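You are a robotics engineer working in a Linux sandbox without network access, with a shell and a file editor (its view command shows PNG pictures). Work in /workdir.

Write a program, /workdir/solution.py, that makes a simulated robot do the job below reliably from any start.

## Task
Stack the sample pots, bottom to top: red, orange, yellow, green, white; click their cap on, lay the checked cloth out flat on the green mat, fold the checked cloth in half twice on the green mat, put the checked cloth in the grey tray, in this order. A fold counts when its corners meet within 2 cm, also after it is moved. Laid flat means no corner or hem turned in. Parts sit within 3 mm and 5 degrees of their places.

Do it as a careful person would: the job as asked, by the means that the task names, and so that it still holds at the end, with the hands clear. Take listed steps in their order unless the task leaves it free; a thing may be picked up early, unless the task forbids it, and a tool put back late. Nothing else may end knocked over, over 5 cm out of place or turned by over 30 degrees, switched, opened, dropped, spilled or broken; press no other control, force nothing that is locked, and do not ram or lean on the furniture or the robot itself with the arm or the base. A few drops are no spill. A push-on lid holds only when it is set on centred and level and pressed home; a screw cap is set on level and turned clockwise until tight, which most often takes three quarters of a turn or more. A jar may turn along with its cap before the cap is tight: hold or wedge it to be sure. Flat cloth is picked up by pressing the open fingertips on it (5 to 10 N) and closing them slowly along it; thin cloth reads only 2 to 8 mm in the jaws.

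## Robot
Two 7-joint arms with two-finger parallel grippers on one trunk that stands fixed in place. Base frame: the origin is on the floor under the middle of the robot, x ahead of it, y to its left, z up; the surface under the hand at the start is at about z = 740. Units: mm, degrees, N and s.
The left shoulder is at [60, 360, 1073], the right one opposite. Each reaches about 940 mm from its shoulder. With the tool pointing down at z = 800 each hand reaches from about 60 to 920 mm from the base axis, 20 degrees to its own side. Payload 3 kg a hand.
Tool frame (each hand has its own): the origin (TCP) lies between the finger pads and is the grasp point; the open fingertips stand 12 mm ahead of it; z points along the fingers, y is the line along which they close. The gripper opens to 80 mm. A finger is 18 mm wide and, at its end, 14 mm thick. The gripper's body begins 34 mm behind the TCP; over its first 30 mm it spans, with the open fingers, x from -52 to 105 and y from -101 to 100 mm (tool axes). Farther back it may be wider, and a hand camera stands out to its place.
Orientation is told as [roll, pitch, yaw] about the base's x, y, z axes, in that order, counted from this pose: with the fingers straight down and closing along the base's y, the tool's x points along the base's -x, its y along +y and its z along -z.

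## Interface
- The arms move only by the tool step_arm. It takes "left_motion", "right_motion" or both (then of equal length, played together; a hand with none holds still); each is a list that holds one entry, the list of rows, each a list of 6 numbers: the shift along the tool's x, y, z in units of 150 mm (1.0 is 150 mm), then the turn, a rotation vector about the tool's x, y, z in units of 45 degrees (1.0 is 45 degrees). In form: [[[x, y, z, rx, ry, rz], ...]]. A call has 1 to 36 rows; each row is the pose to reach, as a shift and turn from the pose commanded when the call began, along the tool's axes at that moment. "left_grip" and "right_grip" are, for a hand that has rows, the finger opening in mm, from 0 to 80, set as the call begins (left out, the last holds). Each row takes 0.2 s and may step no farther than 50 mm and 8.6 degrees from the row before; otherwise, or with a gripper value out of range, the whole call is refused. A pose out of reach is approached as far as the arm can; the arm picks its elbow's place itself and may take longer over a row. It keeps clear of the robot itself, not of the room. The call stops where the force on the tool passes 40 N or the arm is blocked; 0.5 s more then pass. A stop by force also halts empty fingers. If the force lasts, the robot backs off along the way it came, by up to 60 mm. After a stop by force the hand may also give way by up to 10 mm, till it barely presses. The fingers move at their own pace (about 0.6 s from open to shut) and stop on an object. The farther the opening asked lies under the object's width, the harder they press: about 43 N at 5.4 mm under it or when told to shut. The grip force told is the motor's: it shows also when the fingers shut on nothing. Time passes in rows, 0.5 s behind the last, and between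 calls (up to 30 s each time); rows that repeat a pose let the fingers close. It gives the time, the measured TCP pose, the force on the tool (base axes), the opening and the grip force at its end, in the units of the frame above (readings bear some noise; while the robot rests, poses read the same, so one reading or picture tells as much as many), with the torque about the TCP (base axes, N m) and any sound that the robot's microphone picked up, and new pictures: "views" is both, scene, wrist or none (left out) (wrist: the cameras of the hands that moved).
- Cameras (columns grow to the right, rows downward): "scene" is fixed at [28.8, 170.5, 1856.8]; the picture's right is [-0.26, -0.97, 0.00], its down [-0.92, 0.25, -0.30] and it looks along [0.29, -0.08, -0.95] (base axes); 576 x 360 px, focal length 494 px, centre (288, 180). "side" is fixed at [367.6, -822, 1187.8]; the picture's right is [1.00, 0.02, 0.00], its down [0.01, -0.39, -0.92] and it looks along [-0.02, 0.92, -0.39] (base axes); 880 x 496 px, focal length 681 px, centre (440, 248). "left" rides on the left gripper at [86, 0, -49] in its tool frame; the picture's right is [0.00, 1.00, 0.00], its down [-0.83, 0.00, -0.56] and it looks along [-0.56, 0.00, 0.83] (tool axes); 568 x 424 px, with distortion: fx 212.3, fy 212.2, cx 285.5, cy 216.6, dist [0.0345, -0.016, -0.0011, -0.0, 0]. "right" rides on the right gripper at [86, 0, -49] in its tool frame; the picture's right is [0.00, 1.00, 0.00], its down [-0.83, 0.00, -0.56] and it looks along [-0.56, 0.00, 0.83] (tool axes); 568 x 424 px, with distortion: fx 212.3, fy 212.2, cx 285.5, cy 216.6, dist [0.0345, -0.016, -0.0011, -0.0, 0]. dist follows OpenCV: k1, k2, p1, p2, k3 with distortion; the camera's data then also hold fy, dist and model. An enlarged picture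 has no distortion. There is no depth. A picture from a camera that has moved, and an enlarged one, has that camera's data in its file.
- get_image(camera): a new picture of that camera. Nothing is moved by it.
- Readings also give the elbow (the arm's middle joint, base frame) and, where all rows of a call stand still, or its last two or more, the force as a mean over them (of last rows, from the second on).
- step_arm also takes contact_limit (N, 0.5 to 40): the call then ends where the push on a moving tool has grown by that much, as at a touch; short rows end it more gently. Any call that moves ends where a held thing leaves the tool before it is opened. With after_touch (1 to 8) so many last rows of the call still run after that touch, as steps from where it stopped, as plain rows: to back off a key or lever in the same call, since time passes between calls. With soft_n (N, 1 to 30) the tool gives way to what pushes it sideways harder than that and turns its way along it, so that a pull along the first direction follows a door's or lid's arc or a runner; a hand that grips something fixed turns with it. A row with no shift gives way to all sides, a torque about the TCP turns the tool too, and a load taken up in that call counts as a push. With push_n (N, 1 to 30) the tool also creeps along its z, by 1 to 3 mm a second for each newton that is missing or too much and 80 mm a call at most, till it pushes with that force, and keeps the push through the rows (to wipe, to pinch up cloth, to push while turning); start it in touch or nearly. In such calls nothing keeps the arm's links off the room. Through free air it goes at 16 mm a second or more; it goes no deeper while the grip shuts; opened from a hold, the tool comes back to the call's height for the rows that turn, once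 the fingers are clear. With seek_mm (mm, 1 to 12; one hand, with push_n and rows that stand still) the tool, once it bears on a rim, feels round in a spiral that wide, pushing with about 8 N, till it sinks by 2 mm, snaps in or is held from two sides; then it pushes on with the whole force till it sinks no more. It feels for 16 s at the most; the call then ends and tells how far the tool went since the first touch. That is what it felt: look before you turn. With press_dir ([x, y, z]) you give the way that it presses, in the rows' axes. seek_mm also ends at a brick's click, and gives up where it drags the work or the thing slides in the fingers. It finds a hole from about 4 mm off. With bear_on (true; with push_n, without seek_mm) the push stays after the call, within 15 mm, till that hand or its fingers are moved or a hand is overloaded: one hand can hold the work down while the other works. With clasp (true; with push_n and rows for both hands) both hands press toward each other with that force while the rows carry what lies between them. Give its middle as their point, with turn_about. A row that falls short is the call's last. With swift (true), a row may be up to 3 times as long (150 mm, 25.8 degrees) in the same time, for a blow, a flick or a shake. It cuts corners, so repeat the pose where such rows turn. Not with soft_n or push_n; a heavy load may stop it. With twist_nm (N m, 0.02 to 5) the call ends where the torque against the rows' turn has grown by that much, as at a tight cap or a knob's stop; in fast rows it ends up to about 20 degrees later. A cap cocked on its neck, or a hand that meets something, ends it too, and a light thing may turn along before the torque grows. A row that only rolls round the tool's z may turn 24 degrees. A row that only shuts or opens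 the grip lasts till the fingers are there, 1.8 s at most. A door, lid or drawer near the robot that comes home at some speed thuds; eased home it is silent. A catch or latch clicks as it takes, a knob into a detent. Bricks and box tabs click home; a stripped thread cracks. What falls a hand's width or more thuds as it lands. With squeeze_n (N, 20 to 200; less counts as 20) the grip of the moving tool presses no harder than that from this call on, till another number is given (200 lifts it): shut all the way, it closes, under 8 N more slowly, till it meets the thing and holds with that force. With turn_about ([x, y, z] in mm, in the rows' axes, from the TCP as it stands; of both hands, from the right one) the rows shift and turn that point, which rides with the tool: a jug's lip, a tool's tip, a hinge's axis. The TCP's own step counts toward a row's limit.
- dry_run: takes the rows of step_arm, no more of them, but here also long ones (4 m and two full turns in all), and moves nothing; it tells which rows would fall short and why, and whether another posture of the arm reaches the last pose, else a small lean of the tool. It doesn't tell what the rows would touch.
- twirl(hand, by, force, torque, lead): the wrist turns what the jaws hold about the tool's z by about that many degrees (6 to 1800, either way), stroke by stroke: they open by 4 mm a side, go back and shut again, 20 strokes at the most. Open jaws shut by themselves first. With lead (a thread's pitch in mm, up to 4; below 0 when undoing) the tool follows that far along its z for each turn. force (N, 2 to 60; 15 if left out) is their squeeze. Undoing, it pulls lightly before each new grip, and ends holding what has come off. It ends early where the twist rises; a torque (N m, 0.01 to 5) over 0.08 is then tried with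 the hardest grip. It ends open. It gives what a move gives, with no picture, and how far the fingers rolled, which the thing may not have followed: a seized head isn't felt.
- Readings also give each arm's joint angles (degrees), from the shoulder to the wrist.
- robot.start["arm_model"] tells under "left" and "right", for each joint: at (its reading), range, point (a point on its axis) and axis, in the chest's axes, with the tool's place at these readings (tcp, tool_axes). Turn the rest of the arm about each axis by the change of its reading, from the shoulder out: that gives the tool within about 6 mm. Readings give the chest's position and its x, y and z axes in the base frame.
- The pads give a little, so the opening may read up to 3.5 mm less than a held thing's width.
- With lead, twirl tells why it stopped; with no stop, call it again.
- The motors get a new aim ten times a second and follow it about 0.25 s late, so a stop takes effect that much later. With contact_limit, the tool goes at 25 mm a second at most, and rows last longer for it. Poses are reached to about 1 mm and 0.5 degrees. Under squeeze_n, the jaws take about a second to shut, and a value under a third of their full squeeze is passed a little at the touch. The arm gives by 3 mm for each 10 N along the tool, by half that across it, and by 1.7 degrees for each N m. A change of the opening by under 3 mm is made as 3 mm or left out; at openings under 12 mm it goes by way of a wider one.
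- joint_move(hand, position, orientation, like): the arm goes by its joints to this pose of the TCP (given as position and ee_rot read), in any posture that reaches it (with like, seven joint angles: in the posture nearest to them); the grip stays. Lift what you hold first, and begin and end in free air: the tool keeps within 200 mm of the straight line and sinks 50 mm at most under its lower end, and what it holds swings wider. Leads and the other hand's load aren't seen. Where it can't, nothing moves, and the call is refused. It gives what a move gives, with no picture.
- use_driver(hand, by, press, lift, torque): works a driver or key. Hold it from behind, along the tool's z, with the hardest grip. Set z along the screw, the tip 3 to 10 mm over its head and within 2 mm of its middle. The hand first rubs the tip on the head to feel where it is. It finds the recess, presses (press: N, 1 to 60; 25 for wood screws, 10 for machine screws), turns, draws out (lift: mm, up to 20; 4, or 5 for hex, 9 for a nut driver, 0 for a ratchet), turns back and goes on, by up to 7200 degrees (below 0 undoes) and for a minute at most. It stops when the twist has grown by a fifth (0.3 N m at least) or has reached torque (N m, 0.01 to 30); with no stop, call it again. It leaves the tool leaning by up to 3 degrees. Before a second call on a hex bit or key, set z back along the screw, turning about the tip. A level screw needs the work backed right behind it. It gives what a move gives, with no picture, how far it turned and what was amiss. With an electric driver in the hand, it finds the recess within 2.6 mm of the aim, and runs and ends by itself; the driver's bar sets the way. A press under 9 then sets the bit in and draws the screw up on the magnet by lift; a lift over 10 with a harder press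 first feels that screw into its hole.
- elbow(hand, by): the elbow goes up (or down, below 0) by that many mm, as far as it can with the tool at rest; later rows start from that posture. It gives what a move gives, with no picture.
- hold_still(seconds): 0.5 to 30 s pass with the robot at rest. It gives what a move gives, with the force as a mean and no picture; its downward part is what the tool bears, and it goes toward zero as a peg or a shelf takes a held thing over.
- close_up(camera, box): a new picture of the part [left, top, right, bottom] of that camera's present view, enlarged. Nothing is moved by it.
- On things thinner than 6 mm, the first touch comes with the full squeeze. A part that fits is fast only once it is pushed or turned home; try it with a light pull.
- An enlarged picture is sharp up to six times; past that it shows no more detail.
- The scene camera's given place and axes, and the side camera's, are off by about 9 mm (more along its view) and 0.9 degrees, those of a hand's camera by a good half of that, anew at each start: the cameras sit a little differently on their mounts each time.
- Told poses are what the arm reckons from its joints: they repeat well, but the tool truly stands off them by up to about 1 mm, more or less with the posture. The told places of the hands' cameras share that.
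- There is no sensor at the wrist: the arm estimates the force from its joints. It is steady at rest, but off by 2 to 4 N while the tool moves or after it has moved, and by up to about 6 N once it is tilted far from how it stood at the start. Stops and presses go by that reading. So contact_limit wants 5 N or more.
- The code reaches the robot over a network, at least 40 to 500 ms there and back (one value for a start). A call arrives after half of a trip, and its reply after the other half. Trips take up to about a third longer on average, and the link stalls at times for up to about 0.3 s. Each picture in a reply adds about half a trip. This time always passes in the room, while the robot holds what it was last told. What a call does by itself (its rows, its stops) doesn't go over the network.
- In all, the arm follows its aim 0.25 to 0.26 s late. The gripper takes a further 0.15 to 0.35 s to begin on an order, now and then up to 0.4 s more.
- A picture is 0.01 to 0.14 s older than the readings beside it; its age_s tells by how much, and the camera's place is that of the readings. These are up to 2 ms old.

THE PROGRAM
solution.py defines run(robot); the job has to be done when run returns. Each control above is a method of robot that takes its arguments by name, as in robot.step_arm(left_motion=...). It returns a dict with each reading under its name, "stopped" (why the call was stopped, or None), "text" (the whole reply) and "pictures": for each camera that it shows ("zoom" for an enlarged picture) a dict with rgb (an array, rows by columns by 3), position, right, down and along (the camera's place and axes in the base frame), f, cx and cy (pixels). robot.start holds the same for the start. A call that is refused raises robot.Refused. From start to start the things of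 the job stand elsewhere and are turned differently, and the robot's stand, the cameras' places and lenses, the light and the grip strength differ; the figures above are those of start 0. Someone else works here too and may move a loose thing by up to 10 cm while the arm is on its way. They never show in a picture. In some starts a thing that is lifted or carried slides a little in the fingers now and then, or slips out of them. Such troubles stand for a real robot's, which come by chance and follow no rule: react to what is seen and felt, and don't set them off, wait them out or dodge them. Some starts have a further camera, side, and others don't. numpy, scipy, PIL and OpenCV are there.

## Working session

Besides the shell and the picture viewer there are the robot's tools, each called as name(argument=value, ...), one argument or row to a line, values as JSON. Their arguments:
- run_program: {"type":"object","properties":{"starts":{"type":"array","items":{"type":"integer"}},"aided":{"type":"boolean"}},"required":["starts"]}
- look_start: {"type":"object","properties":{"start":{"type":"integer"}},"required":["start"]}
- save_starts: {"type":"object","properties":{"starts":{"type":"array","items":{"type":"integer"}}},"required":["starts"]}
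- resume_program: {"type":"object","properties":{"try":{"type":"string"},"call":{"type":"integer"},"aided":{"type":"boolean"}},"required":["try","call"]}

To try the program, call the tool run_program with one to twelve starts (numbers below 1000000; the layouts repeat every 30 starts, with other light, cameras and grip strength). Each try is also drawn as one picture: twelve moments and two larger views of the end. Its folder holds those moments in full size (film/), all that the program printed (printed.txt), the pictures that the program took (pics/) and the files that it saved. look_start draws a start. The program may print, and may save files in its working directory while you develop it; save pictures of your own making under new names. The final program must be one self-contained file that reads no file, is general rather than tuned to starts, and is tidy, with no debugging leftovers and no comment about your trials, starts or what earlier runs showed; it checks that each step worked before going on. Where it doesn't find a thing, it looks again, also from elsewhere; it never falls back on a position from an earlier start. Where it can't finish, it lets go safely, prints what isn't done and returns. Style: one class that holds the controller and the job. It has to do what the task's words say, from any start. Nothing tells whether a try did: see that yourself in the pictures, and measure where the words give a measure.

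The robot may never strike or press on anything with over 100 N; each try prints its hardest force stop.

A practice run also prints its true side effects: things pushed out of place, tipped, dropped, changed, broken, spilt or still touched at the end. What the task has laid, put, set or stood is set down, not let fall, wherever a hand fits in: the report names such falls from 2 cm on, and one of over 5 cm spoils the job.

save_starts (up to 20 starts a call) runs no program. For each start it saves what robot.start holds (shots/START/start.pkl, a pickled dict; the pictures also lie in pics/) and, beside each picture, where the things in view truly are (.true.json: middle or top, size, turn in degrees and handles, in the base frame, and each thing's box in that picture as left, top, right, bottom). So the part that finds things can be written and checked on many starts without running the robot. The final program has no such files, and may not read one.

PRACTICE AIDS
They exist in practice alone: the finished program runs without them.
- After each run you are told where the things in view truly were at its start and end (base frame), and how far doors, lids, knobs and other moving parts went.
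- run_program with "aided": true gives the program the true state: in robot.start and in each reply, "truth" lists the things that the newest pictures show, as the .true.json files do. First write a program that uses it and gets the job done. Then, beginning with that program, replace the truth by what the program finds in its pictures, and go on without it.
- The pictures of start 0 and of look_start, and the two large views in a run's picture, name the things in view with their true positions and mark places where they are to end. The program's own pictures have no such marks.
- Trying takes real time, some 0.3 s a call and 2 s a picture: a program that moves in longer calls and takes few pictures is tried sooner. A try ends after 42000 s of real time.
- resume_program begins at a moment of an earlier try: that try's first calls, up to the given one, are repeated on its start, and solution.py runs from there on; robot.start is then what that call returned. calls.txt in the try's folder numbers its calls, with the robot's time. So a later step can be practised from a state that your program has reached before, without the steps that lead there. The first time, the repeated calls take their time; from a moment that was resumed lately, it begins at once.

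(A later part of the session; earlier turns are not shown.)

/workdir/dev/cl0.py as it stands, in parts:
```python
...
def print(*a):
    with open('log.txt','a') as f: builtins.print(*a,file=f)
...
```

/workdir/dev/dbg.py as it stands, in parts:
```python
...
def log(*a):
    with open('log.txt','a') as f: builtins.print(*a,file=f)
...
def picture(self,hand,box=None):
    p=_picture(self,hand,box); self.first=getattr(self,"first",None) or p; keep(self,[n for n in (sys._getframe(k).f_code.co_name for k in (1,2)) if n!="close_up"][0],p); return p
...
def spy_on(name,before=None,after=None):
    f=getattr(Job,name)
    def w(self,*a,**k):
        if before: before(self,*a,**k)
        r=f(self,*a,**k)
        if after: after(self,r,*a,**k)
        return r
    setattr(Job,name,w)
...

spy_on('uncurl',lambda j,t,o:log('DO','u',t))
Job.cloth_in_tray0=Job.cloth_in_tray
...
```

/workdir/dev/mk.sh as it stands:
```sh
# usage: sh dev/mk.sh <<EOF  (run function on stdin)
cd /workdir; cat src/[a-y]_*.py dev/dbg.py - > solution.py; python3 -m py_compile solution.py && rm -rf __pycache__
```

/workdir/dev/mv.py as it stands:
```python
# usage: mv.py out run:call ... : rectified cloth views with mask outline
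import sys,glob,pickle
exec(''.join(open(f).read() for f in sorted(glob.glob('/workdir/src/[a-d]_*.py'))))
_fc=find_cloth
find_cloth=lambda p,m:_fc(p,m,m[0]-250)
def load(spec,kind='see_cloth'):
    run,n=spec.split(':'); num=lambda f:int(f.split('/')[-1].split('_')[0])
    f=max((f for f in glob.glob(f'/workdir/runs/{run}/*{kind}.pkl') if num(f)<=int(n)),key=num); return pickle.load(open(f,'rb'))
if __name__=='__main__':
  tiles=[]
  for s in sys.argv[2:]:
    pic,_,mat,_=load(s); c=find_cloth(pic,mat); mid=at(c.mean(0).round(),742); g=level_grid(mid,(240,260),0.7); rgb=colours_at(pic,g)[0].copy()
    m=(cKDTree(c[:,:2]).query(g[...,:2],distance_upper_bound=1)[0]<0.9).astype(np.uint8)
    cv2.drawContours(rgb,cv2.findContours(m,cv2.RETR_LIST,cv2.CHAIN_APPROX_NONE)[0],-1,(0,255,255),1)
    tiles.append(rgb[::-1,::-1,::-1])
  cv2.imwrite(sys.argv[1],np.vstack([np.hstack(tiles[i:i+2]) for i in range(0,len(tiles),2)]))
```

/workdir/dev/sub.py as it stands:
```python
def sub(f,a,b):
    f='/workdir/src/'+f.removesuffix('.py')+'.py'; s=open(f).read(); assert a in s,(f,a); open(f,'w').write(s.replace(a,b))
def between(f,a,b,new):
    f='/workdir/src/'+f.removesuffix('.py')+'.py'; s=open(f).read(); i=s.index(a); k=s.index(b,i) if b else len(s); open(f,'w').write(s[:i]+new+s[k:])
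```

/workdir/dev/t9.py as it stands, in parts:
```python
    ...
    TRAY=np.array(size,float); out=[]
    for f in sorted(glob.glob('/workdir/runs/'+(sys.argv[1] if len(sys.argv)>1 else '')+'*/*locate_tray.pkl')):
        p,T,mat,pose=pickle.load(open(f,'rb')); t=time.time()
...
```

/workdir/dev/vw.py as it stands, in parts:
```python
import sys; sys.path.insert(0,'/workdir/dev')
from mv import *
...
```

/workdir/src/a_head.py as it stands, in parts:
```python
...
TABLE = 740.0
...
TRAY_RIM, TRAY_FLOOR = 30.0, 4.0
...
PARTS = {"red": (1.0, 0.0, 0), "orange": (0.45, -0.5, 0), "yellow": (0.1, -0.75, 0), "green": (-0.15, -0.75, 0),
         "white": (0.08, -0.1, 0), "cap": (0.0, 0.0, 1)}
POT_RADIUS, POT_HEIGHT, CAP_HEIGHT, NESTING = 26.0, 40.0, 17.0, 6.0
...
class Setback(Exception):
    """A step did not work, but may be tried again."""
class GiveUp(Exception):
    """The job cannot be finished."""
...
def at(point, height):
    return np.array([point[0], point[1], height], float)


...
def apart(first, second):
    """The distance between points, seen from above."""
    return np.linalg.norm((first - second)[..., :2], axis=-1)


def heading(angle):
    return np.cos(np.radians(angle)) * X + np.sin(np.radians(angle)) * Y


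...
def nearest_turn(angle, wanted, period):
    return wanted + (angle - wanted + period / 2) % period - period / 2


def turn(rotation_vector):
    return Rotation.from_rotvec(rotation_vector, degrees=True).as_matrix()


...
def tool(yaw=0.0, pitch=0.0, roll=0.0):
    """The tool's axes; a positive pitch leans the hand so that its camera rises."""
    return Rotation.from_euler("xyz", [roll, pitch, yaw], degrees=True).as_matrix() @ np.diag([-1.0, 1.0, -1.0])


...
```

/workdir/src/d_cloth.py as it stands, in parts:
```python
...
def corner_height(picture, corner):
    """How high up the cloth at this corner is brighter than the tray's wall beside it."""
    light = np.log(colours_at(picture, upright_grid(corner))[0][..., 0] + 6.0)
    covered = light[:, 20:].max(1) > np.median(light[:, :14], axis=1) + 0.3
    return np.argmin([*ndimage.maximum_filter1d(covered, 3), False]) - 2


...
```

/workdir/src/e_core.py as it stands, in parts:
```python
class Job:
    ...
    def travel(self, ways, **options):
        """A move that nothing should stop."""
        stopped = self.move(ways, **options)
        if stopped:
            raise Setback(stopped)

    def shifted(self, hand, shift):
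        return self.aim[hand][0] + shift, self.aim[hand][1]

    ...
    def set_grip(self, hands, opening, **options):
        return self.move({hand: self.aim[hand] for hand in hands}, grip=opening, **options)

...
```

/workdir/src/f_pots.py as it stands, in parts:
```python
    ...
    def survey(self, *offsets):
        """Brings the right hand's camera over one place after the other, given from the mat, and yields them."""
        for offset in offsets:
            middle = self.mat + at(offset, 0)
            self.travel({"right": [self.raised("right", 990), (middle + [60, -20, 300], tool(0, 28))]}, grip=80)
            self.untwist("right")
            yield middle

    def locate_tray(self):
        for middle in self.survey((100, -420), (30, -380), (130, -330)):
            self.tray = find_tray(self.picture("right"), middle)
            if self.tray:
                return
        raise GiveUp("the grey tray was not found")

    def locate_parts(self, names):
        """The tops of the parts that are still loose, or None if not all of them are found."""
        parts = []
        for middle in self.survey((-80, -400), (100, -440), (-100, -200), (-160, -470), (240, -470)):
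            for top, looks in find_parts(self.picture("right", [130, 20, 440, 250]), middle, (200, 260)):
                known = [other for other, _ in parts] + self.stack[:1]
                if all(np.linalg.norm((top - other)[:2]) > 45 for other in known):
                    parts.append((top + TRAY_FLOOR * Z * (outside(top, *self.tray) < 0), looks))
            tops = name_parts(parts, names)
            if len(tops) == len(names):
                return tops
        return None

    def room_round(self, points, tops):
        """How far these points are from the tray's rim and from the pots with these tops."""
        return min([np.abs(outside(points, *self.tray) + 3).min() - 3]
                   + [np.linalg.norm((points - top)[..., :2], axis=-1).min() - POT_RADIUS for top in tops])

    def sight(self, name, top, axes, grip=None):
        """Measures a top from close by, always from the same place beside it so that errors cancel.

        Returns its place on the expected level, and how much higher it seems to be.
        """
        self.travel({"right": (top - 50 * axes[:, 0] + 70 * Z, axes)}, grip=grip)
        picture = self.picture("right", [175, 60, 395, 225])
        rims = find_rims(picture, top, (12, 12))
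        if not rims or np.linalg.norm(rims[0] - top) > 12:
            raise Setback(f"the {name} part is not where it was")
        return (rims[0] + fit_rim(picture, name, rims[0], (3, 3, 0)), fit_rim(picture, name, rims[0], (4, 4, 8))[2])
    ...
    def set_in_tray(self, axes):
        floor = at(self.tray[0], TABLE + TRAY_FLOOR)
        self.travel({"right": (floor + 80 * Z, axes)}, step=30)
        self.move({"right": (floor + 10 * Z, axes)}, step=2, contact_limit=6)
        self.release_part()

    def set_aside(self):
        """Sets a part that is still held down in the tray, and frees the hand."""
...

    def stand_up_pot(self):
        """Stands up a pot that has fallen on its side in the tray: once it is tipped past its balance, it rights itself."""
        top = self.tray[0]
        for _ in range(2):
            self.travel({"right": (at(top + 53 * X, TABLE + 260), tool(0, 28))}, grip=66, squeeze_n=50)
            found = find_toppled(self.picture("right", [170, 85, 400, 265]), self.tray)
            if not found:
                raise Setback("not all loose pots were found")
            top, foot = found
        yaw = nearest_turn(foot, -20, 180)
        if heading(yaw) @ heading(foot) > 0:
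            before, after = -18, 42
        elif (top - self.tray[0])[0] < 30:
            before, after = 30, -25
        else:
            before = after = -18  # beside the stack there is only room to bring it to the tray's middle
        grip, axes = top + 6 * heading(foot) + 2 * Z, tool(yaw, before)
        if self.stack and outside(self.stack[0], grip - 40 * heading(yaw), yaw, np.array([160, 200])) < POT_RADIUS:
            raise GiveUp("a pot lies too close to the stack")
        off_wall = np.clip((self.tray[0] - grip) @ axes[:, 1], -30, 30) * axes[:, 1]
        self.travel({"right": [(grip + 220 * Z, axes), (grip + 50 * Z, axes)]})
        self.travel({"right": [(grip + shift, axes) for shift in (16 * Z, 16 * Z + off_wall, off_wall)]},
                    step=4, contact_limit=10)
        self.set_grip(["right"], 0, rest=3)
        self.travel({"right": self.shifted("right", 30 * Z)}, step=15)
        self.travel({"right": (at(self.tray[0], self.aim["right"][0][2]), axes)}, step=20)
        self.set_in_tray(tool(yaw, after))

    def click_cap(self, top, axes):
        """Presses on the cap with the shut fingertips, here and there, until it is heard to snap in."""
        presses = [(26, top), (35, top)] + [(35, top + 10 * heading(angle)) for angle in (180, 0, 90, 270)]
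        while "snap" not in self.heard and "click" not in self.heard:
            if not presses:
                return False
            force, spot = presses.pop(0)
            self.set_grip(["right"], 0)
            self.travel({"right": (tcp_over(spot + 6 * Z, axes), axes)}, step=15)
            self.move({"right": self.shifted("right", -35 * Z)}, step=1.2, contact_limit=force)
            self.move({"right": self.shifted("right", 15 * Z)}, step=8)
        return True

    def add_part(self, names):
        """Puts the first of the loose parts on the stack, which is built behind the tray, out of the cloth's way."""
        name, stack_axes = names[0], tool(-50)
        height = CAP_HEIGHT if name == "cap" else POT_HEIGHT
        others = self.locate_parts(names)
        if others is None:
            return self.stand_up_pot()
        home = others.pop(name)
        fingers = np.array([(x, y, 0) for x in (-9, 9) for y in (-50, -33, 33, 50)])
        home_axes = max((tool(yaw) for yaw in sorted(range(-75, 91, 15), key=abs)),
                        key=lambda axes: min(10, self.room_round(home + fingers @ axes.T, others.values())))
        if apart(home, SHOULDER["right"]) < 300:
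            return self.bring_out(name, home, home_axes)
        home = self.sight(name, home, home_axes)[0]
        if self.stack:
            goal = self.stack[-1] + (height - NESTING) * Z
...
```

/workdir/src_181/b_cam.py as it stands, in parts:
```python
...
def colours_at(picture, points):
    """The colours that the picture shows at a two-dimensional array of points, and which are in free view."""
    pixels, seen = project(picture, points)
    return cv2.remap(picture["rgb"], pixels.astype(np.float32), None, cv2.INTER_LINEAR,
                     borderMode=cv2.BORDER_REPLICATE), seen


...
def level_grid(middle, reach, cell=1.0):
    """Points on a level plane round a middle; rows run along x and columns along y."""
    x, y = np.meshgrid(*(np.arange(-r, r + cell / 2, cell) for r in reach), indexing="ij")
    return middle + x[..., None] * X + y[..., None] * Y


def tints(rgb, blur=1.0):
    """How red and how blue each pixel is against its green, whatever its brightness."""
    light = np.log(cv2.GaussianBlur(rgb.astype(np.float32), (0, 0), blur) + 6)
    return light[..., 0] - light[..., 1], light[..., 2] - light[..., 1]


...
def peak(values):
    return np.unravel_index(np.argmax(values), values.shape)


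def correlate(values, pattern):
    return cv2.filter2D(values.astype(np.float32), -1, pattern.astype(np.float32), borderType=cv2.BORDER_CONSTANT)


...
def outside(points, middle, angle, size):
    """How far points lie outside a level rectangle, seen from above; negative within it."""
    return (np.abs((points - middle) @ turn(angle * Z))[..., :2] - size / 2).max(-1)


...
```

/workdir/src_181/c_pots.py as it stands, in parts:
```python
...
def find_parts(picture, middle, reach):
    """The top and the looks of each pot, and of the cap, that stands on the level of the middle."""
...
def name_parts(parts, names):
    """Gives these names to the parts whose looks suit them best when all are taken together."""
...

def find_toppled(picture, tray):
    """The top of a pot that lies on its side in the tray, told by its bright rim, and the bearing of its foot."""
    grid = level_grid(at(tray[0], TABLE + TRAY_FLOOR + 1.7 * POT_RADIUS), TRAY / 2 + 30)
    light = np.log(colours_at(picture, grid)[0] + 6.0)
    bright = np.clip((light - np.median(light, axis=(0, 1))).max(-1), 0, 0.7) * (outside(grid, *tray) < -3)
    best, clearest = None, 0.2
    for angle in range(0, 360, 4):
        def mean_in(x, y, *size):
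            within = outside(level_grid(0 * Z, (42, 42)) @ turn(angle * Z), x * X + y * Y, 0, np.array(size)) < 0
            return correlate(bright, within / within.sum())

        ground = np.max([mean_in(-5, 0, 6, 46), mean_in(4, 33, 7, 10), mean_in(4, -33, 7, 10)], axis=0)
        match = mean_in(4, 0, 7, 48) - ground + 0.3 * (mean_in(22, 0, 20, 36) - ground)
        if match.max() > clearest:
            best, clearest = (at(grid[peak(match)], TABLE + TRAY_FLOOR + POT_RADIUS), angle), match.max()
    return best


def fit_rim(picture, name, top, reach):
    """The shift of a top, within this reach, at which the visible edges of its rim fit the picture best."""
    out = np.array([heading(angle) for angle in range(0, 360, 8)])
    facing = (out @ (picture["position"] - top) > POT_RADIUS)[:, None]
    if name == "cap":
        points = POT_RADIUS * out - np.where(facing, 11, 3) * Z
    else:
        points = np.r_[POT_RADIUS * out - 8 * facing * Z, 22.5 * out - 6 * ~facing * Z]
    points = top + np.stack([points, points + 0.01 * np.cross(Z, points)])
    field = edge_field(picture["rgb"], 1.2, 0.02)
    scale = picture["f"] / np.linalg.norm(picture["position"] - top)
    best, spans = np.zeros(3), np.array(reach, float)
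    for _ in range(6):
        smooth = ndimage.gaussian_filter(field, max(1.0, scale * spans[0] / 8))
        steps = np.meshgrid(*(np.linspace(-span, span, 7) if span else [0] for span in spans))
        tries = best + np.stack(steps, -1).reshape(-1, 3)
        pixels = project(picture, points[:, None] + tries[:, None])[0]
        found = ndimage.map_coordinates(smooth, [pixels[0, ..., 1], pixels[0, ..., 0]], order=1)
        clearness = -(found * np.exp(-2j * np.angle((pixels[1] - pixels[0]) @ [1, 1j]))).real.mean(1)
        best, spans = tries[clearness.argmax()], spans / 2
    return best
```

View /workdir/pics/m.png

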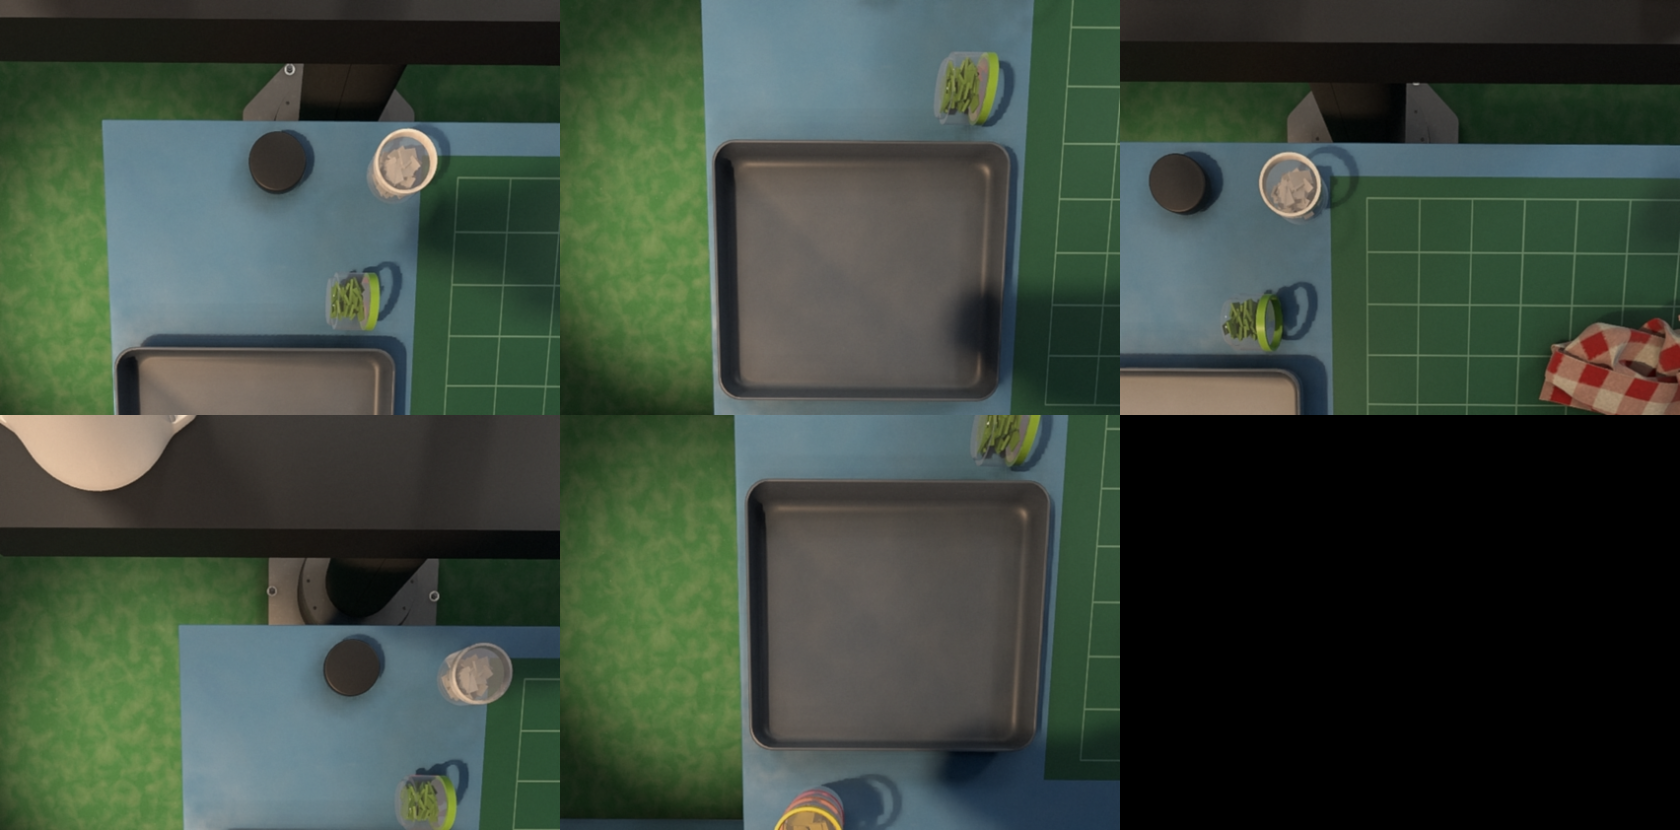

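```bash
cd /workdir; cat dev/sub.py; cat > /tmp/e.py <<'E'
exec(open('dev/sub.py').read())
between('c_pots','def find_toppled(','def fit_rim(','''def find_toppled(picture, middle, reach, names, is_free):
    """The top of one of these pots that lies on its side at a free place, and the bearing of its foot, or None.

    From above, its rim is a bright bar with the pot's filling on one side and bare ground on the three others.
    """
    grid = level_grid(at(middle, TABLE + 1.8 * POT_RADIUS), (reach + 40, reach + 40), 2)
    rgb, seen = colours_at(picture, grid)
    light = np.log(rgb + 6.0) - np.log(cv2.medianBlur(rgb, 51) + 6.0)
    warm = light[..., :2].max(-1)
    unlike = np.min([np.linalg.norm(np.dstack(tints(rgb, 0.5)) - PARTS[name][:2], axis=-1) for name in names], axis=0)
    bright = np.tanh(warm.clip(0) + (warm - light[..., 2]).clip(0)) * np.interp(unlike, [0.4, 0.8], [1, 0]) * seen
    allowed = is_free(grid) & (outside(grid, middle, 0, 2 * reach) < 0) & ndimage.minimum_filter(seen, 21)
    best, clearest = None, 0.22
    for angle in range(0, 360, 4):
        def mean_in(x, y, *size):
            distance = outside(level_grid(0 * Z, (42, 42), 2) @ turn(angle * Z), x * X + y * Y, 0, np.array(size))
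            within = np.clip(1 - distance, 0, 2)
            return correlate(bright, within / within.sum())

        ground = np.max([mean_in(-5, 0, 6, 46), mean_in(4, 33, 7, 10), mean_in(4, -33, 7, 10)], axis=0)
        bar = np.min([mean_in(4, y, 7, 16) for y in (-16, 0, 16)], axis=0)
        match = (bar - ground + 0.3 * (mean_in(22, 0, 20, 36) - ground)) * allowed
        if match.max() > clearest:
            best, clearest = (at(grid[peak(match)], TABLE + POT_RADIUS), angle), match.max()
    return best


''')
E
python3 /tmp/e.py; grep -n "^def " src/c_pots.py
cat > dev/tp.py <<'E'
import sys,time,inspect; sys.path.insert(0,'/workdir/dev')
from mv import *
np.set_printoptions(precision=0,suppress=True)
s=open('/workdir/src/c_pots.py').read(); s=s[s.index('def find_toppled'):s.index('def fit_rim')]
exec(s.replace('None, 0.22','None, -1').replace('return best','return best,clearest,rgb,bright,grid,allowed'))
def one(f,names=None,reach=120):
    p,_,mat,_=pickle.load(open(f,'rb')); mid=at(p['position'],740)
    tops=[t for t,_ in find_parts(p,mid,(200,260))]
    stack=mat+[255,-510,0]
    free=lambda g:(outside(g,mat+[30,-390,0],0,np.array([530,340]))<0)&(np.min([apart(g,t)-42 for t in tops]+[apart(g,stack+30*X)-70],axis=0)>0)
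    b,c,rgb,bright,grid,al=find_toppled(p,mid,reach,names or list(PARTS)[:5],free)
    pk=peak(-apart(grid,b[0])); a=rgb[...,::-1].copy(); cv2.arrowedLine(a,(int(pk[1]),int(pk[0])),(int(pk[1]+20*heading(b[1])[1]),int(pk[0]+20*heading(b[1])[0])),(255,0,255),1)
    t=cv2.resize(np.hstack([a[::-1,::-1],np.dstack([bright*255,bright*255,np.maximum(bright*255,~al*70)]).astype(np.uint8)[::-1,::-1]]),(400,200)); cv2.putText(t,'%.2f %s'%(c,f[14:31]),(205,14),0,.4,(0,255,255))
    return b,c,t
if __name__=='__main__':
  T=[]
  F=[f for r in '152_start128 153_start138 154_start138 173_start286 181_start21'.split() for f in sorted(glob.glob(f'/workdir/runs/{r}/*stand_up_pot.pkl'))[::2]]
  F+=[f'/workdir/runs/181_start22/{n}_locate_parts.pkl' for n in (115,119)]+[f'/workdir/runs/181_start22/125_stand_up_pot.pkl']
  for f in F:
    t0=time.time(); b,c,t=one(f); T.append(t); print(f[14:],b,round(c,2),round(time.time()-t0,1))
  N=[f for r in sorted(glob.glob('/workdir/runs/1[678]*')) if 'start22' not in r for f in sorted(glob.glob(r+'/*locate_parts.pkl'))[-1:]+sorted(glob.glob(r+'/*locate_tray.pkl'))[:1]]
  R=sorted(((one(f),f) for f in N[-60:]),key=lambda r:-r[0][1]); print(len(R),[round(float(r[0][1]),2) for r in R])
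  T+=[r[0][2] for r in R[:24-len(T)]]
  cv2.imwrite('/workdir/pics/m.png',np.vstack([np.hstack(T[i:i+4]) for i in range(0,len(T)//4*4,4)]))
E
time python3 dev/tp.py
```

```text
def sub(f,a,b):
    f='/workdir/src/'+f.removesuffix('.py')+'.py'; s=open(f).read(); assert a in s,(f,a); open(f,'w').write(s.replace(a,b))
def between(f,a,b,new):
    f='/workdir/src/'+f.removesuffix('.py')+'.py'; s=open(f).read(); i=s.index(a); k=s.index(b,i) if b else len(s); open(f,'w').write(s[:i]+new+s[k:])
3:def looks_of(picture, top):
11:def find_rims(picture, middle, reach):
22:def find_parts(picture, middle, reach):
31:def name_parts(parts, names):
40:def find_toppled(picture, middle, reach, names, is_free):
67:def fit_rim(picture, name, top, reach):
152_start128/014_stand_up_pot.pkl (array([ 508., -156.,  766.]), 88) 0.88 1.2
152_start128/018_stand_up_pot.pkl (array([ 506., -154.,  766.]), 88) 0.88 1.2
153_start138/014_stand_up_pot.pkl (array([ 649., -180.,  766.]), 296) 0.37 1.2
153_start138/018_stand_up_pot.pkl (array([ 681., -196.,  766.]), 184) 0.92 1.2
154_start138/014_stand_up_pot.pkl (array([ 652., -181.,  766.]), 296) 0.39 1.2
154_start138/033_stand_up_pot.pkl (array([ 645., -161.,  766.]), 308) 0.49 1.2
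154_start138/056_stand_up_pot.pkl (array([ 573., -142.,  766.]), 212) 0.94 1.1
173_start286/071_stand_up_pot.pkl (array([ 651., -264.,  766.]), 260) 0.3 1.2
181_start21/137_stand_up_pot.pkl (array([ 612., -260.,  766.]), 280) 0.38 1.1
181_start21/155_stand_up_pot.pkl (array([ 599., -260.,  766.]), 272) 0.36 1.2
181_start22/115_locate_parts.pkl (array([414., -38., 766.]), 272) 0.76 1.3
181_start22/119_locate_parts.pkl (array([416., -26., 766.]), 264) 0.62 1.3
181_start22/125_stand_up_pot.pkl (array([639., -36., 766.]), 268) 0.32 1.2
60 [0.34, 0.31, 0.31, 0.3, 0.29, 0.29, 0.29, 0.29, 0.29, 0.28, 0.28, 0.28, 0.27, 0.27, 0.26, 0.26, 0.26, 0.26, 0.25, 0.25, 0.25, 0.25, 0.25, 0.23, 0.22, 0.22, 0.22, 0.21, 0.21, 0.21, 0.21, 0.21, 0.21, 0.21, 0.21, 0.21, 0.2, 0.2, 0.2, 0.2, 0.2, 0.19, 0.19, 0.19, 0.19, 0.19, 0.19, 0.18, 0.18, 0.18, 0.17, 0.17, 0.17, 0.17, 0.16, 0.16, 0.16, 0.15, 0.13, 0.12]
real	1m31.190s
user	1m28.130s
sys	0m1.972s
```

View /workdir/pics/m.png

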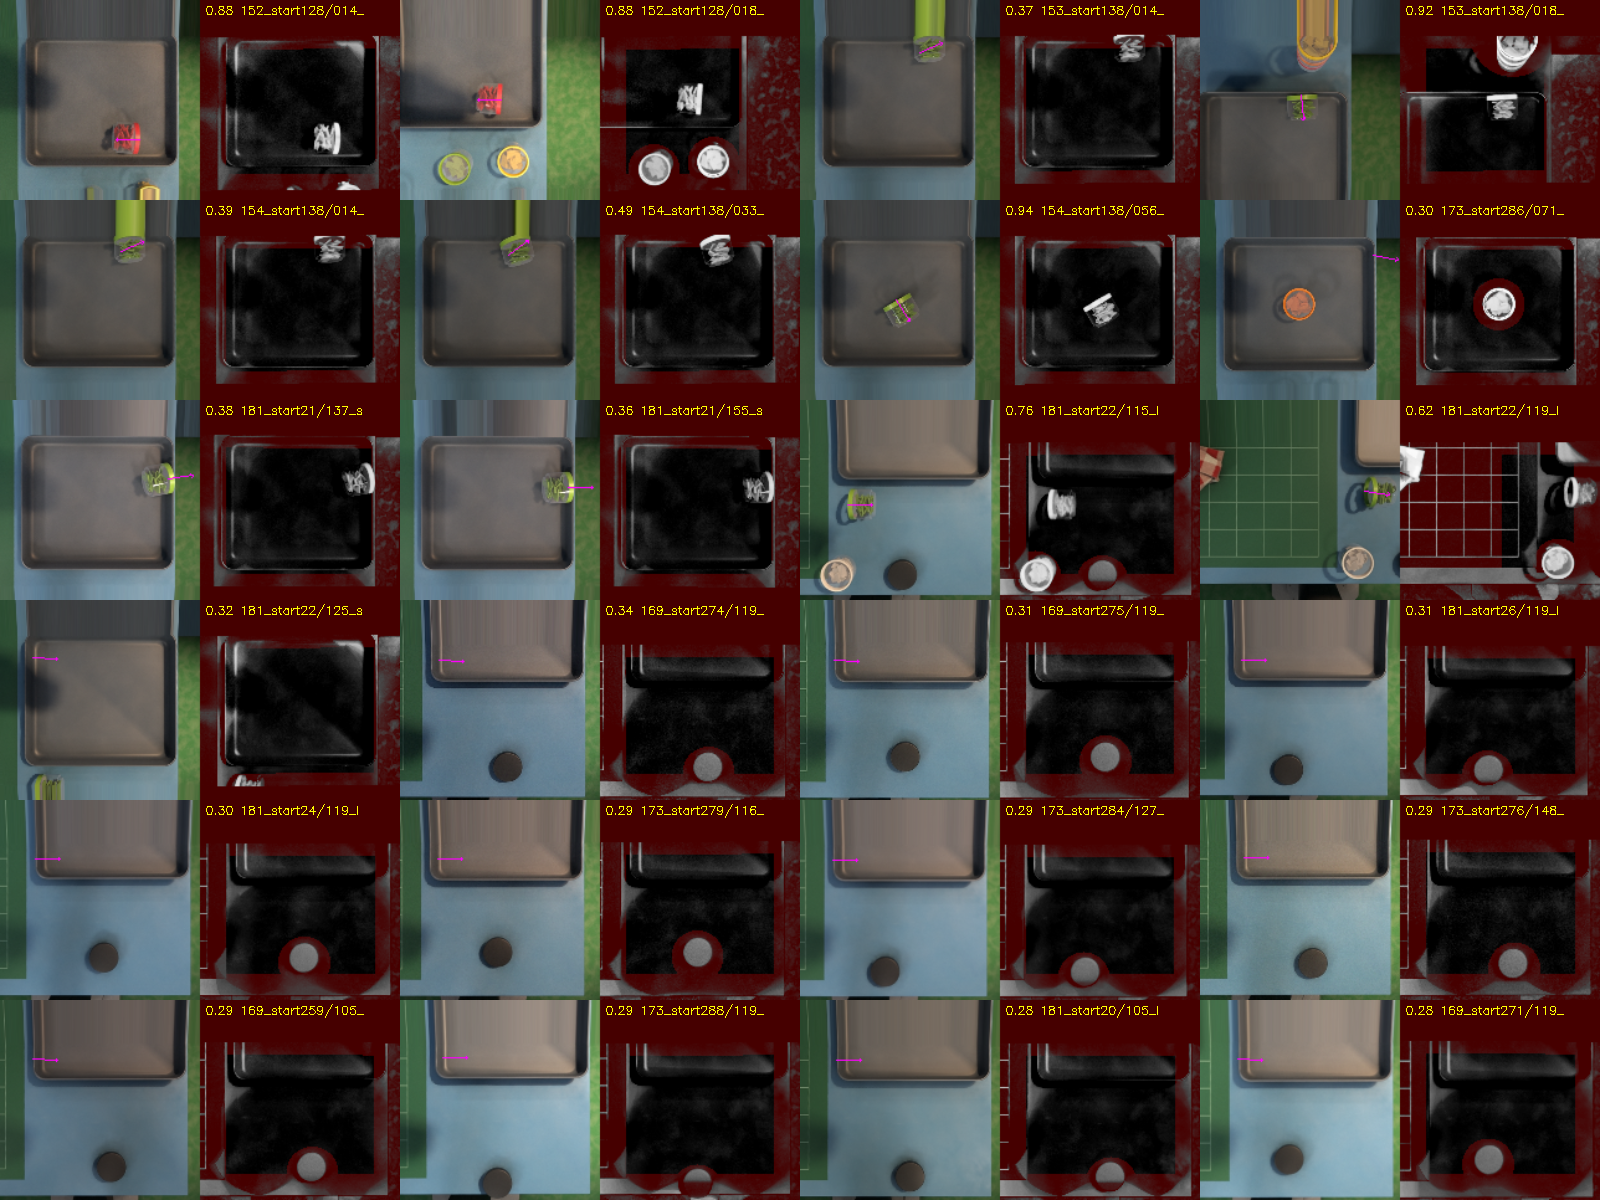

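```bash
cd /workdir; cat > /tmp/e.py <<'E'
exec(open('dev/sub.py').read())
sub('c_pots','None, 0.22','None, 0.42')
between('f_pots','    def locate_parts(','    def room_round(','''    def locate_parts(self, names):
        """The tops of those of these loose parts that are found standing."""
        parts, tops = [], {}
        for middle in self.survey((-80, -400), (100, -440), (-100, -200), (-160, -470), (240, -470)):
            for top, looks in find_parts(self.picture("right", [130, 20, 440, 250]), middle, (200, 260)):
                if all(apart(top, other) > 45 for other in [other for other, _ in parts] + self.stack[:1]):
                    parts.append((top + TRAY_FLOOR * Z * (outside(top, *self.tray) < 0), looks))
            tops = name_parts(parts, names)
            if len(tops) == len(names):
                break
        return tops

    def locate_toppled(self, names, tops):
        """The top of one of these pots that lies on its side away from the other tops, and the bearing of its foot."""
        def is_free(points):
            beside_mat = outside(points, self.mat + [30, -390, 0], 0, np.array([530, 360])) < 0
            return np.all([beside_mat, *(apart(points, top) > 42 for top in tops)], axis=0)

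        for middle in self.survey((75, -440), (-130, -400), (-30, -270), (200, -330)):
            found = find_toppled(self.picture("right", [130, 50, 440, 265]), middle, 170, names, is_free)
            if found:
                self.travel({"right": (at(found[0] + 53 * X, TABLE + 260), tool(0, 28))})
                found = find_toppled(self.picture("right", [170, 85, 400, 265]), found[0], 50, names, is_free)
            if found:
                return found
        raise Setback("not all loose pots were found")

''')
between('f_pots','    def stand_up_pot(','    def click_cap(','''    def stand_up_pot(self, names, tops):
        """Stands up a pot that has fallen on its side: tipped past its balance in the tray's middle, it rights itself.

        Where the hand has no room to lean, the pot is first just brought there.
        """
        top, foot = self.locate_toppled(names, tops)
        yaw, in_tray = nearest_turn(foot, -20, 180), outside(top, *self.tray) < 0
        if not in_tray:
            before = after = 0
        elif heading(yaw) @ heading(foot) > 0:
            before, after = -18, 42
        elif (top - self.tray[0])[0] < 30:
            before, after = 30, -25
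        else:
            before = after = -18
        grip, axes = top + 6 * heading(foot) + (2 + TRAY_FLOOR * in_tray) * Z, tool(yaw, before)
        if self.stack and outside(self.stack[0], grip - 40 * heading(yaw), yaw, np.array([160, 200])) < POT_RADIUS:
            raise GiveUp("a pot lies too close to the stack")
        jaws = grip + np.outer(range(-50, 51, 5), axes[:, 1])
        off_wall = max(np.outer([0, 15, -15, 30, -30], axes[:, 1]),
                       key=lambda shift: np.clip(self.room_round(jaws + shift, tops), 0, 20))
        self.travel({"right": [(grip + 220 * Z, axes), (grip + 50 * Z, axes)]}, grip=66, squeeze_n=50)
        self.travel({"right": [(grip + shift, axes) for shift in (19 * Z, 19 * Z + off_wall, off_wall)]},
                    step=4, contact_limit=10)
        self.set_grip(["right"], 0, rest=3)
        self.travel({"right": self.shifted("right", 50 * Z)}, step=15)
        self.travel({"right": (at(self.tray[0], self.aim["right"][0][2]), axes)}, step=20)
        self.set_in_tray(tool(yaw, after))

''')
sub('f_pots','''        if others is None:
            return self.stand_up_pot()
''','''        if len(others) < len(names):
            return self.stand_up_pot(set(names) - set(others), [*others.values(), *self.stack])
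''')
sub('f_pots','''[np.linalg.norm((points - top)[..., :2], axis=-1).min() - POT_RADIUS for top in tops])''','''[apart(points, top).min() - POT_RADIUS for top in tops])''')
s=open('dev/dbg.py').read()
s=s.replace("spy_on('uncurl',lambda j,t,o:log('DO','u',t))","spy_on('uncurl',lambda j,h,t,o,**k:log('DO','u',t))\n_ch=corner_height\ndef corner_height(*a):\n    o=_ch(*a); log('jaws','corner_height',o); return o\nspy_on('locate_toppled',after=lambda j,r,*a:log('DO','toppled',r))")
open('dev/dbg.py','w').write(s)
E
python3 /tmp/e.py; sed -i 's/None, 0.22/None, 0.42/' dev/tp.py
cat > /tmp/t.py <<'E'
import sys; sys.path.insert(0,'/workdir/dev')
from tp import *
T=[]
for r,n in (('152_start128','red'),('153_start138','green'),('154_start138','green'),('181_start21','green')):
  for f in sorted(glob.glob(f'/workdir/runs/{r}/*stand_up_pot.pkl'))[1::2]:
    b,c,t=one(f,[n],50); T.append(t); print(f[14:],b,round(c,2))
b,c,t=one('/workdir/runs/181_start21/137_stand_up_pot.pkl',['green'],170); T.append(t); print(b,c)
b,c,t=one('/workdir/runs/181_start22/117_locate_parts.pkl',['green'],190); T.append(t); print(b,c)
while len(T)%4: T.append(T[0]*0)
cv2.imwrite('/workdir/pics/m.png',np.vstack([np.hstack(T[i:i+4]) for i in range(0,len(T)//4*4,4)]))
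E
python3 /tmp/t.py; cat dev/mock.py dev/hd.sh; ls dev; cat dev/lab_5.py
```

```text
152_start128/016_stand_up_pot.pkl (array([ 508., -156.,  766.]), 88) 1.04
153_start138/016_stand_up_pot.pkl (array([ 681., -197.,  766.]), 184) 0.98
154_start138/016_stand_up_pot.pkl (array([ 682., -197.,  766.]), 184) 0.96
154_start138/035_stand_up_pot.pkl (array([ 675., -171.,  766.]), 196) 0.93
154_start138/058_stand_up_pot.pkl (array([ 572., -142.,  766.]), 212) 0.96
181_start21/139_stand_up_pot.pkl (array([ 594., -249.,  766.]), 348) 0.5
181_start21/157_stand_up_pot.pkl (array([ 581., -251.,  766.]), 348) 0.51
(array([ 612., -260.,  766.]), 276) 0.51585484
(array([425., -40., 766.]), 264) 0.9114695
import os,sys,pickle,glob
src=open('/workdir/solution.py').read(); os.makedirs('/tmp/mock',exist_ok=True); os.chdir('/tmp/mock'); os.system('rm -f /tmp/mock/*'); exec(src)
class R:
    Refused=KeyError
    def __init__(s,pic):
        s.pic=pic; s.start={'time_s':1.,'text':'','stopped':None}
        for h in HANDS: s.start.update({h+'_position':[500,300*SIDE[h],1000],h+'_ee_rot':[0,0,0],h+'_force':[0,0,0],h+'_opening':80,h+'_gripper_force':30,h+'_joint angles':[0]*7})
        s.s=dict(s.start)
    def step_arm(s,**k):
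        for h in HANDS:
            if h+'_motion' in k:
                r=np.array(k[h+'_motion'][0][-1]); ro,pi,ya=s.s[h+'_ee_rot']; A=tool(ya,pi,ro)
                s.s[h+'_position']=list(np.array(s.s[h+'_position'])+A@r[:3]*150); B=A@turn(r[3:]*45)@np.diag([-1.,1,-1])
                s.s[h+'_ee_rot']=list(Rotation.from_matrix(B).as_euler('xyz',degrees=True))
            if h+'_grip' in k: assert h+'_motion' in k; s.s[h+'_opening']=max(4,round(k[h+'_grip'],1))
        return dict(s.s)
    def get_image(s,camera): return {'pictures':{camera:s.pic}}
    def close_up(s,camera,box): return {'pictures':{'zoom':s.pic}}
def job(run,n):
    num=lambda f:int(f.split('/')[-1].split('_')[0])
    f=max((f for f in glob.glob(f'/workdir/runs/{run}/*see_cloth.pkl') if num(f)<=n+2),key=num); pic,_,mat,_=pickle.load(open(f,'rb'))
    j=Job(Spy(R(pic))); j.mat=mat; j.tray=(mat+[75,-440,30],0,TRAY); return j,j.see_cloth('left',mat)
exec(sys.argv[1]); os.system('cut -c1-170 log.txt')
# usage: hd.sh run_dir : the first lines of run() for resuming it
echo 'def run(robot):'; echo '    j=Job(Spy(robot))'; grep STATE $1/log.txt | head -2 | sed 's/STATE/   /'
L
ap.py
base0.py
bc.py
big.py
c.sh
c2.sh
c3.sh
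cc.py
cl0.py
cr.py
cs.py
cu.py
cw.py
cz.py
dbg.py
dd.py
dn.py
es.py
ev.py
ev.sh
f1.py
f2.py
f3.py
f4.py
f5.py
fd.py
fg.py
fl.py
flow.py
g2.py
gg.py
h0.txt
h61.txt
h62.txt
h77.txt
h8.txt
hd.sh
ik.py
insp.py
j2.py
jw.py
l.sh
lab_0.py
lab_2.py
lab_3.py
lab_4.py
lab_5.py
lab_c.py
lab_e.py
lab_f.py
lab_f2.py
lab_g.py
lab_h.py
lab_i.py
lab_j.py
lab_k.py
lab_n.py
lab_p.py
lab_t.py
lab_u.py
last.sh
ld.py
lg.sh
mk.sh
mock.py
mont.py
mv.py
nl.py
nl2.py
nl3.py
o2.py
o3.py
op.py
ov.py
p1.py
par.py
ph.py
pin.py
pt.py
put.py
pv.py
r_all.py
r_cloth.py
r_h.py
r_p.py
r_pots.py
r_q.py
r_spread.py
r_t.py
r_two.py
r_var.py
rc.py
res.py
rows.py
sh.py
sp.py
sub.py
sv.py
t1.py
t2.py
t3.py
t4.py
t5.py
t6.py
t7.py
t8.py
t9.py
tn.py
tops.py
tp.py
tr.py
trial.py
tv.py
uc.py
v.sh
v0.py
vw.py
w.sh
wd.py
which.py
x.sh
z.py
def views(j,tag):
    c=j.cloth_in_tray(); corner,sides=corner_frame(c,-1,1); corner=at(corner,744); log('R',tag,corner,j.robot.cloth())
    P={'top':j.view}
    def snap(k):
        p=_picture(j,'right'); px=project(p,corner+np.array([[x,y,z] for x in (-30,70) for y in (-60,20) for z in (0,35)]))[0]
        box=np.clip([px.min(0),px.max(0)],0,[568,424]); P[k]=_picture(j,'right',[int(v) for v in box.ravel()]); log('box',k,box.ravel())
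    j.travel({'right':(corner+[80,5,170],tool(0,15))}); snap('over')
    j.travel({'right':(corner+[100,-170,170],tool(0,15))}); snap('slant')
    j.travel({'right':[(corner+[10,-130,h],tool(90,-35)) for h in (170,90)]},step=25); snap('low')
    j.travel({'right':j.raised('right',950)})
    keep(j,'views',(corner,P)); return corner,sides
def unc(j,corner,sides,inset,depth):
    out=-unit(sides.sum(0)); axes=jaws_along('right',corner,out,{'right':(0,0)})[0]
    def pose(i,h): return tcp_over(corner-i*out+h*Z,axes),axes
    j.hover({'right':pose(80,0)},grip=32,squeeze_n=200); j.travel({'right':pose(80,20)},step=25)
    j.travel({'right':[pose(75,14),pose(inset,14),pose(inset,9)]},step=7)
    j.move({'right':pose(inset,-3)},step=.7,contact_limit=5,pressing=True)
    h=j.place('right')[2]-pose(inset,0)[0][2]-depth
    for o in (26,20,13,32): j.move({'right':pose(inset+16-o/2,h)},grip=o,pressing=True)
    j.travel({'right':j.raised('right',850)})
```

View /workdir/pics/m.png

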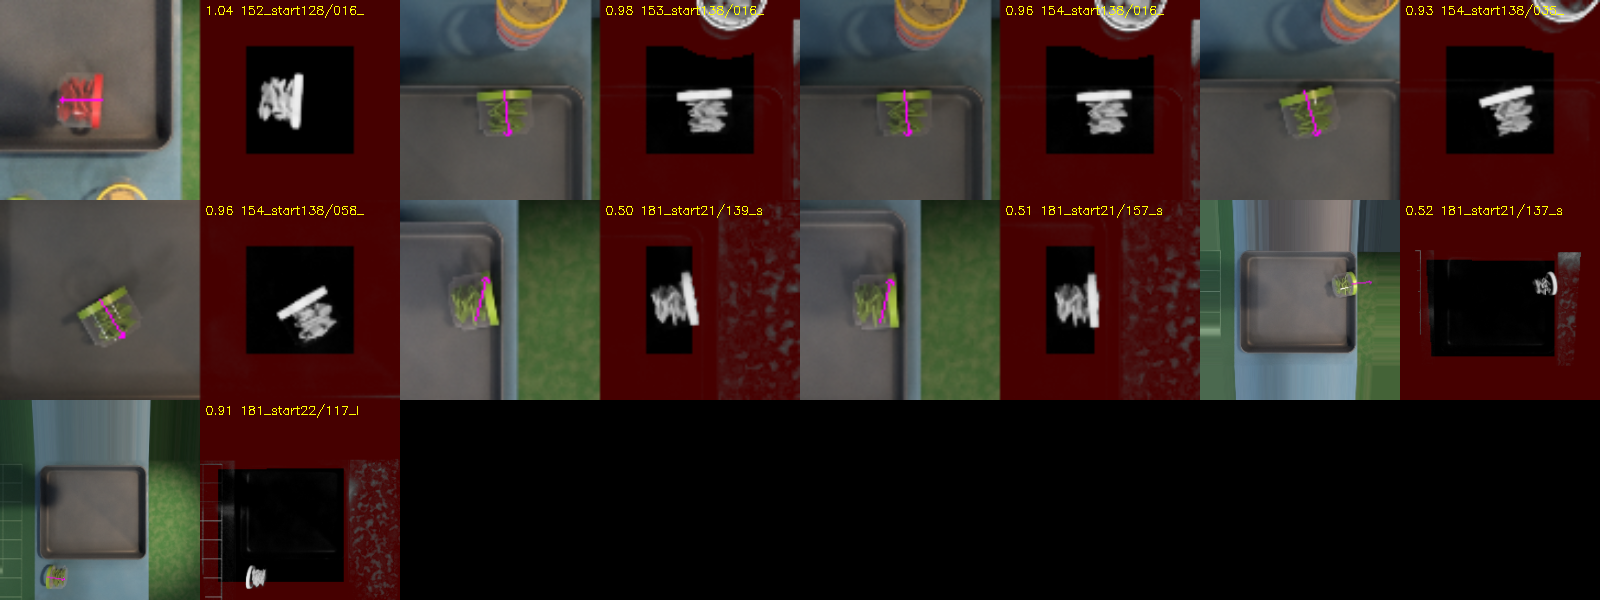

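```bash
cd /workdir; python3 - <<'E'
exec(open('dev/sub.py').read())
sub('f_pots','[30, -390, 0], 0, np.array([530, 360])','[30, -395, 0], 0, np.array([530, 380])')
E
sed -i 's/\[30,-390,0\],0,np.array(\[530,340\])/[30,-395,0],0,np.array([530,380])/' dev/tp.py; python3 /tmp/t.py | tail -4
(sh dev/hd.sh runs/181_start22; cat <<'E'
    j.stack=[np.array([750.5,-214.3,z]) for z in (780,814,848)]
    for _ in range(5):
        try: j.add_part(list(PARTS)[len(j.stack):])
        except Setback: j.set_aside()
        if len(j.stack)==4: break
E
) | sh dev/mk.sh
python3 dev/mock.py "
j,c=job('181_start24',1075)
j.corners=clean_corners(j.view,c)
def t(f,*a):
    try: f(*a); print('ok',f)
    except Setback as e: print('setback',e)
Job.edge_shift=lambda *a:0*X
t(j.lay_by_hem,far_tips(c)); t(j.fling_by_corners); t(j.fling_by_corners); t(j.flatten_corners,c); t(j.fold_first,c); t(j.fold_second,c); t(j.put_down); t(j.spread,c); t(j.uncurl,'left',c[0],X)
Job.cloth_in_tray=lambda j:c+at(j.tray[0]-c.mean(0),0); Job.lies_stowed=lambda *a:True; Job.corners_meet=lambda *a:True
t(j.corner_stands_up,j.tray[0]); j.folds=2; t(j.check_tray)
" | grep -v '^#' | tail -40
```

```text
181_start21/139_stand_up_pot.pkl (array([ 612., -267.,  766.]), 100) 0.84
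181_start21/157_stand_up_pot.pkl (array([ 599., -267.,  766.]), 92) 0.88
(array([ 614., -268.,  766.]), 100) 0.68755066
(array([425., -40., 766.]), 264) 0.9114695
SETBACK no second corner came to lie open
DO insp
cloth 0.129 [ 72 100 225 235] 0.933 [15, 12, 10] 
cloth 0.129 [ 72 100 225 235] 0.933 [15, 12, 10] 
DO fold_first
drawn -7.1385760661415905
jaws 4 4
DO fold_second
drawn [-4.7  8.2]
drawn [ 2.3 24.1]
drawn [ 0.2 32.8]
drawn [-0.  33.1]
drawn [ 0.8 30.2]
drawn [ 2.4 26.6]
drawn [ 3.7 26.7]
jaws 4 4
DO fling_by_corners
DO take_second_corner
cloth 0.129 [ 72 100 225 235] 0.933 [15, 12, 10] 
cloth 0.129 [ 72 100 225 235] 0.933 [15, 12, 10] 
cloth 0.129 [ 72 100 225 235] 0.933 [15, 12, 10] 
cloth 0.129 [ 72 100 225 235] 0.933 [15, 12, 10] 
SETBACK no second corner came to lie open
DO u [472.2 -91.3 742. ]
jaws corner_height -2
DO smooth
jaws corner_height 23
DO take_from_tray
REDO 1.0
ok <bound method spy_on.<locals>.w of <__main__.Job object at 0x7fe5160e2f90>>
setback no second corner came to lie open
setback no second corner came to lie open
ok <bound method spy_on.<locals>.w of <__main__.Job object at 0x7fe5160e2f90>>
ok <bound method spy_on.<locals>.w of <__main__.Job object at 0x7fe5160e2f90>>
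ok <bound method spy_on.<locals>.w of <__main__.Job object at 0x7fe5160e2f90>>
ok <bound method Job.put_down of <__main__.Job object at 0x7fe5160e2f90>>
setback no second corner came to lie open
ok <bound method spy_on.<locals>.w of <__main__.Job object at 0x7fe5160e2f90>>
ok <bound method Job.corner_stands_up of <__main__.Job object at 0x7fe5160e2f90>>
ok <bound method spy_on.<locals>.w of <__main__.Job object at 0x7fe5160e2f90>>
```

resume_program(
  try="181_start22",
  call=113,
)

```text
start 22: the program ran to its end; ended at 344 s after 66 calls; force stops 1, the hardest at 40 N; side effects: none; picture: runs/183_start22/film.png
truly, at the start (base frame, mm): red sample pot middle [407.0, -24.0, 760.0], turned -74.0 degrees; orange sample pot middle [288.0, -235.0, 760.0], turned 106.0 degrees; yellow sample pot middle [399.0, -230.0, 760.0], turned -147.0 degrees; green sample pot middle [388.0, -123.0, 760.0], turned 175.0 degrees; white sample pot middle [298.0, -17.0, 760.0], turned -102.0 degrees; black pot cap middle [290.0, -126.0, 748.0], turned -69.0 degrees; checked cloth middle [459.0, 327.0, 764.0], its own corners [[437.0, 283.0, 741.0], [492.0, 217.0, 741.0], [406.0, 315.0, 791.0], [407.0, 484.0, 741.0]], 18% lying open; green mat top [498.0, 295.0, 740.0], turned -90.0 degrees; grey tray top [573.0, -145.0, 744.0], turned -90.0 degrees; grey tray middle [573.0, -145.0, 755.0], turned -90.0 degrees
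truly, at the end (base frame, mm): red sample pot middle [750.0, -215.0, 760.0], turned -124.0 degrees; orange sample pot middle [750.0, -216.0, 794.0], turned 56.0 degrees; yellow sample pot middle [750.0, -216.0, 828.0], turned 163.0 degrees; green sample pot middle [750.0, -215.0, 862.0], turned 120.0 degrees; white sample pot middle [298.0, -17.0, 760.0], turned -102.0 degrees; black pot cap middle [290.0, -126.0, 748.0], turned -69.0 degrees; checked cloth middle [459.0, 327.0, 764.0], its own corners [[437.0, 283.0, 741.0], [492.0, 217.0, 741.0], [406.0, 315.0, 791.0], [407.0, 484.0, 741.0]], 18% lying open; grey tray top [573.0, -145.0, 744.0], turned -90.0 degrees; grey tray middle [573.0, -145.0, 755.0], turned -90.0 degrees; yellow t-shirt middle [392.0, 744.0, 770.0], its own corners (two of the hem, then the upper outer ends) [[314.0, 765.0, 742.0], [380.0, 716.0, 744.0], [379.0, 659.0, 741.0], [337.0, 834.0, 741.0]], the middle of its top edge [490.0, 720.0, 749.0], 17% lying open
```

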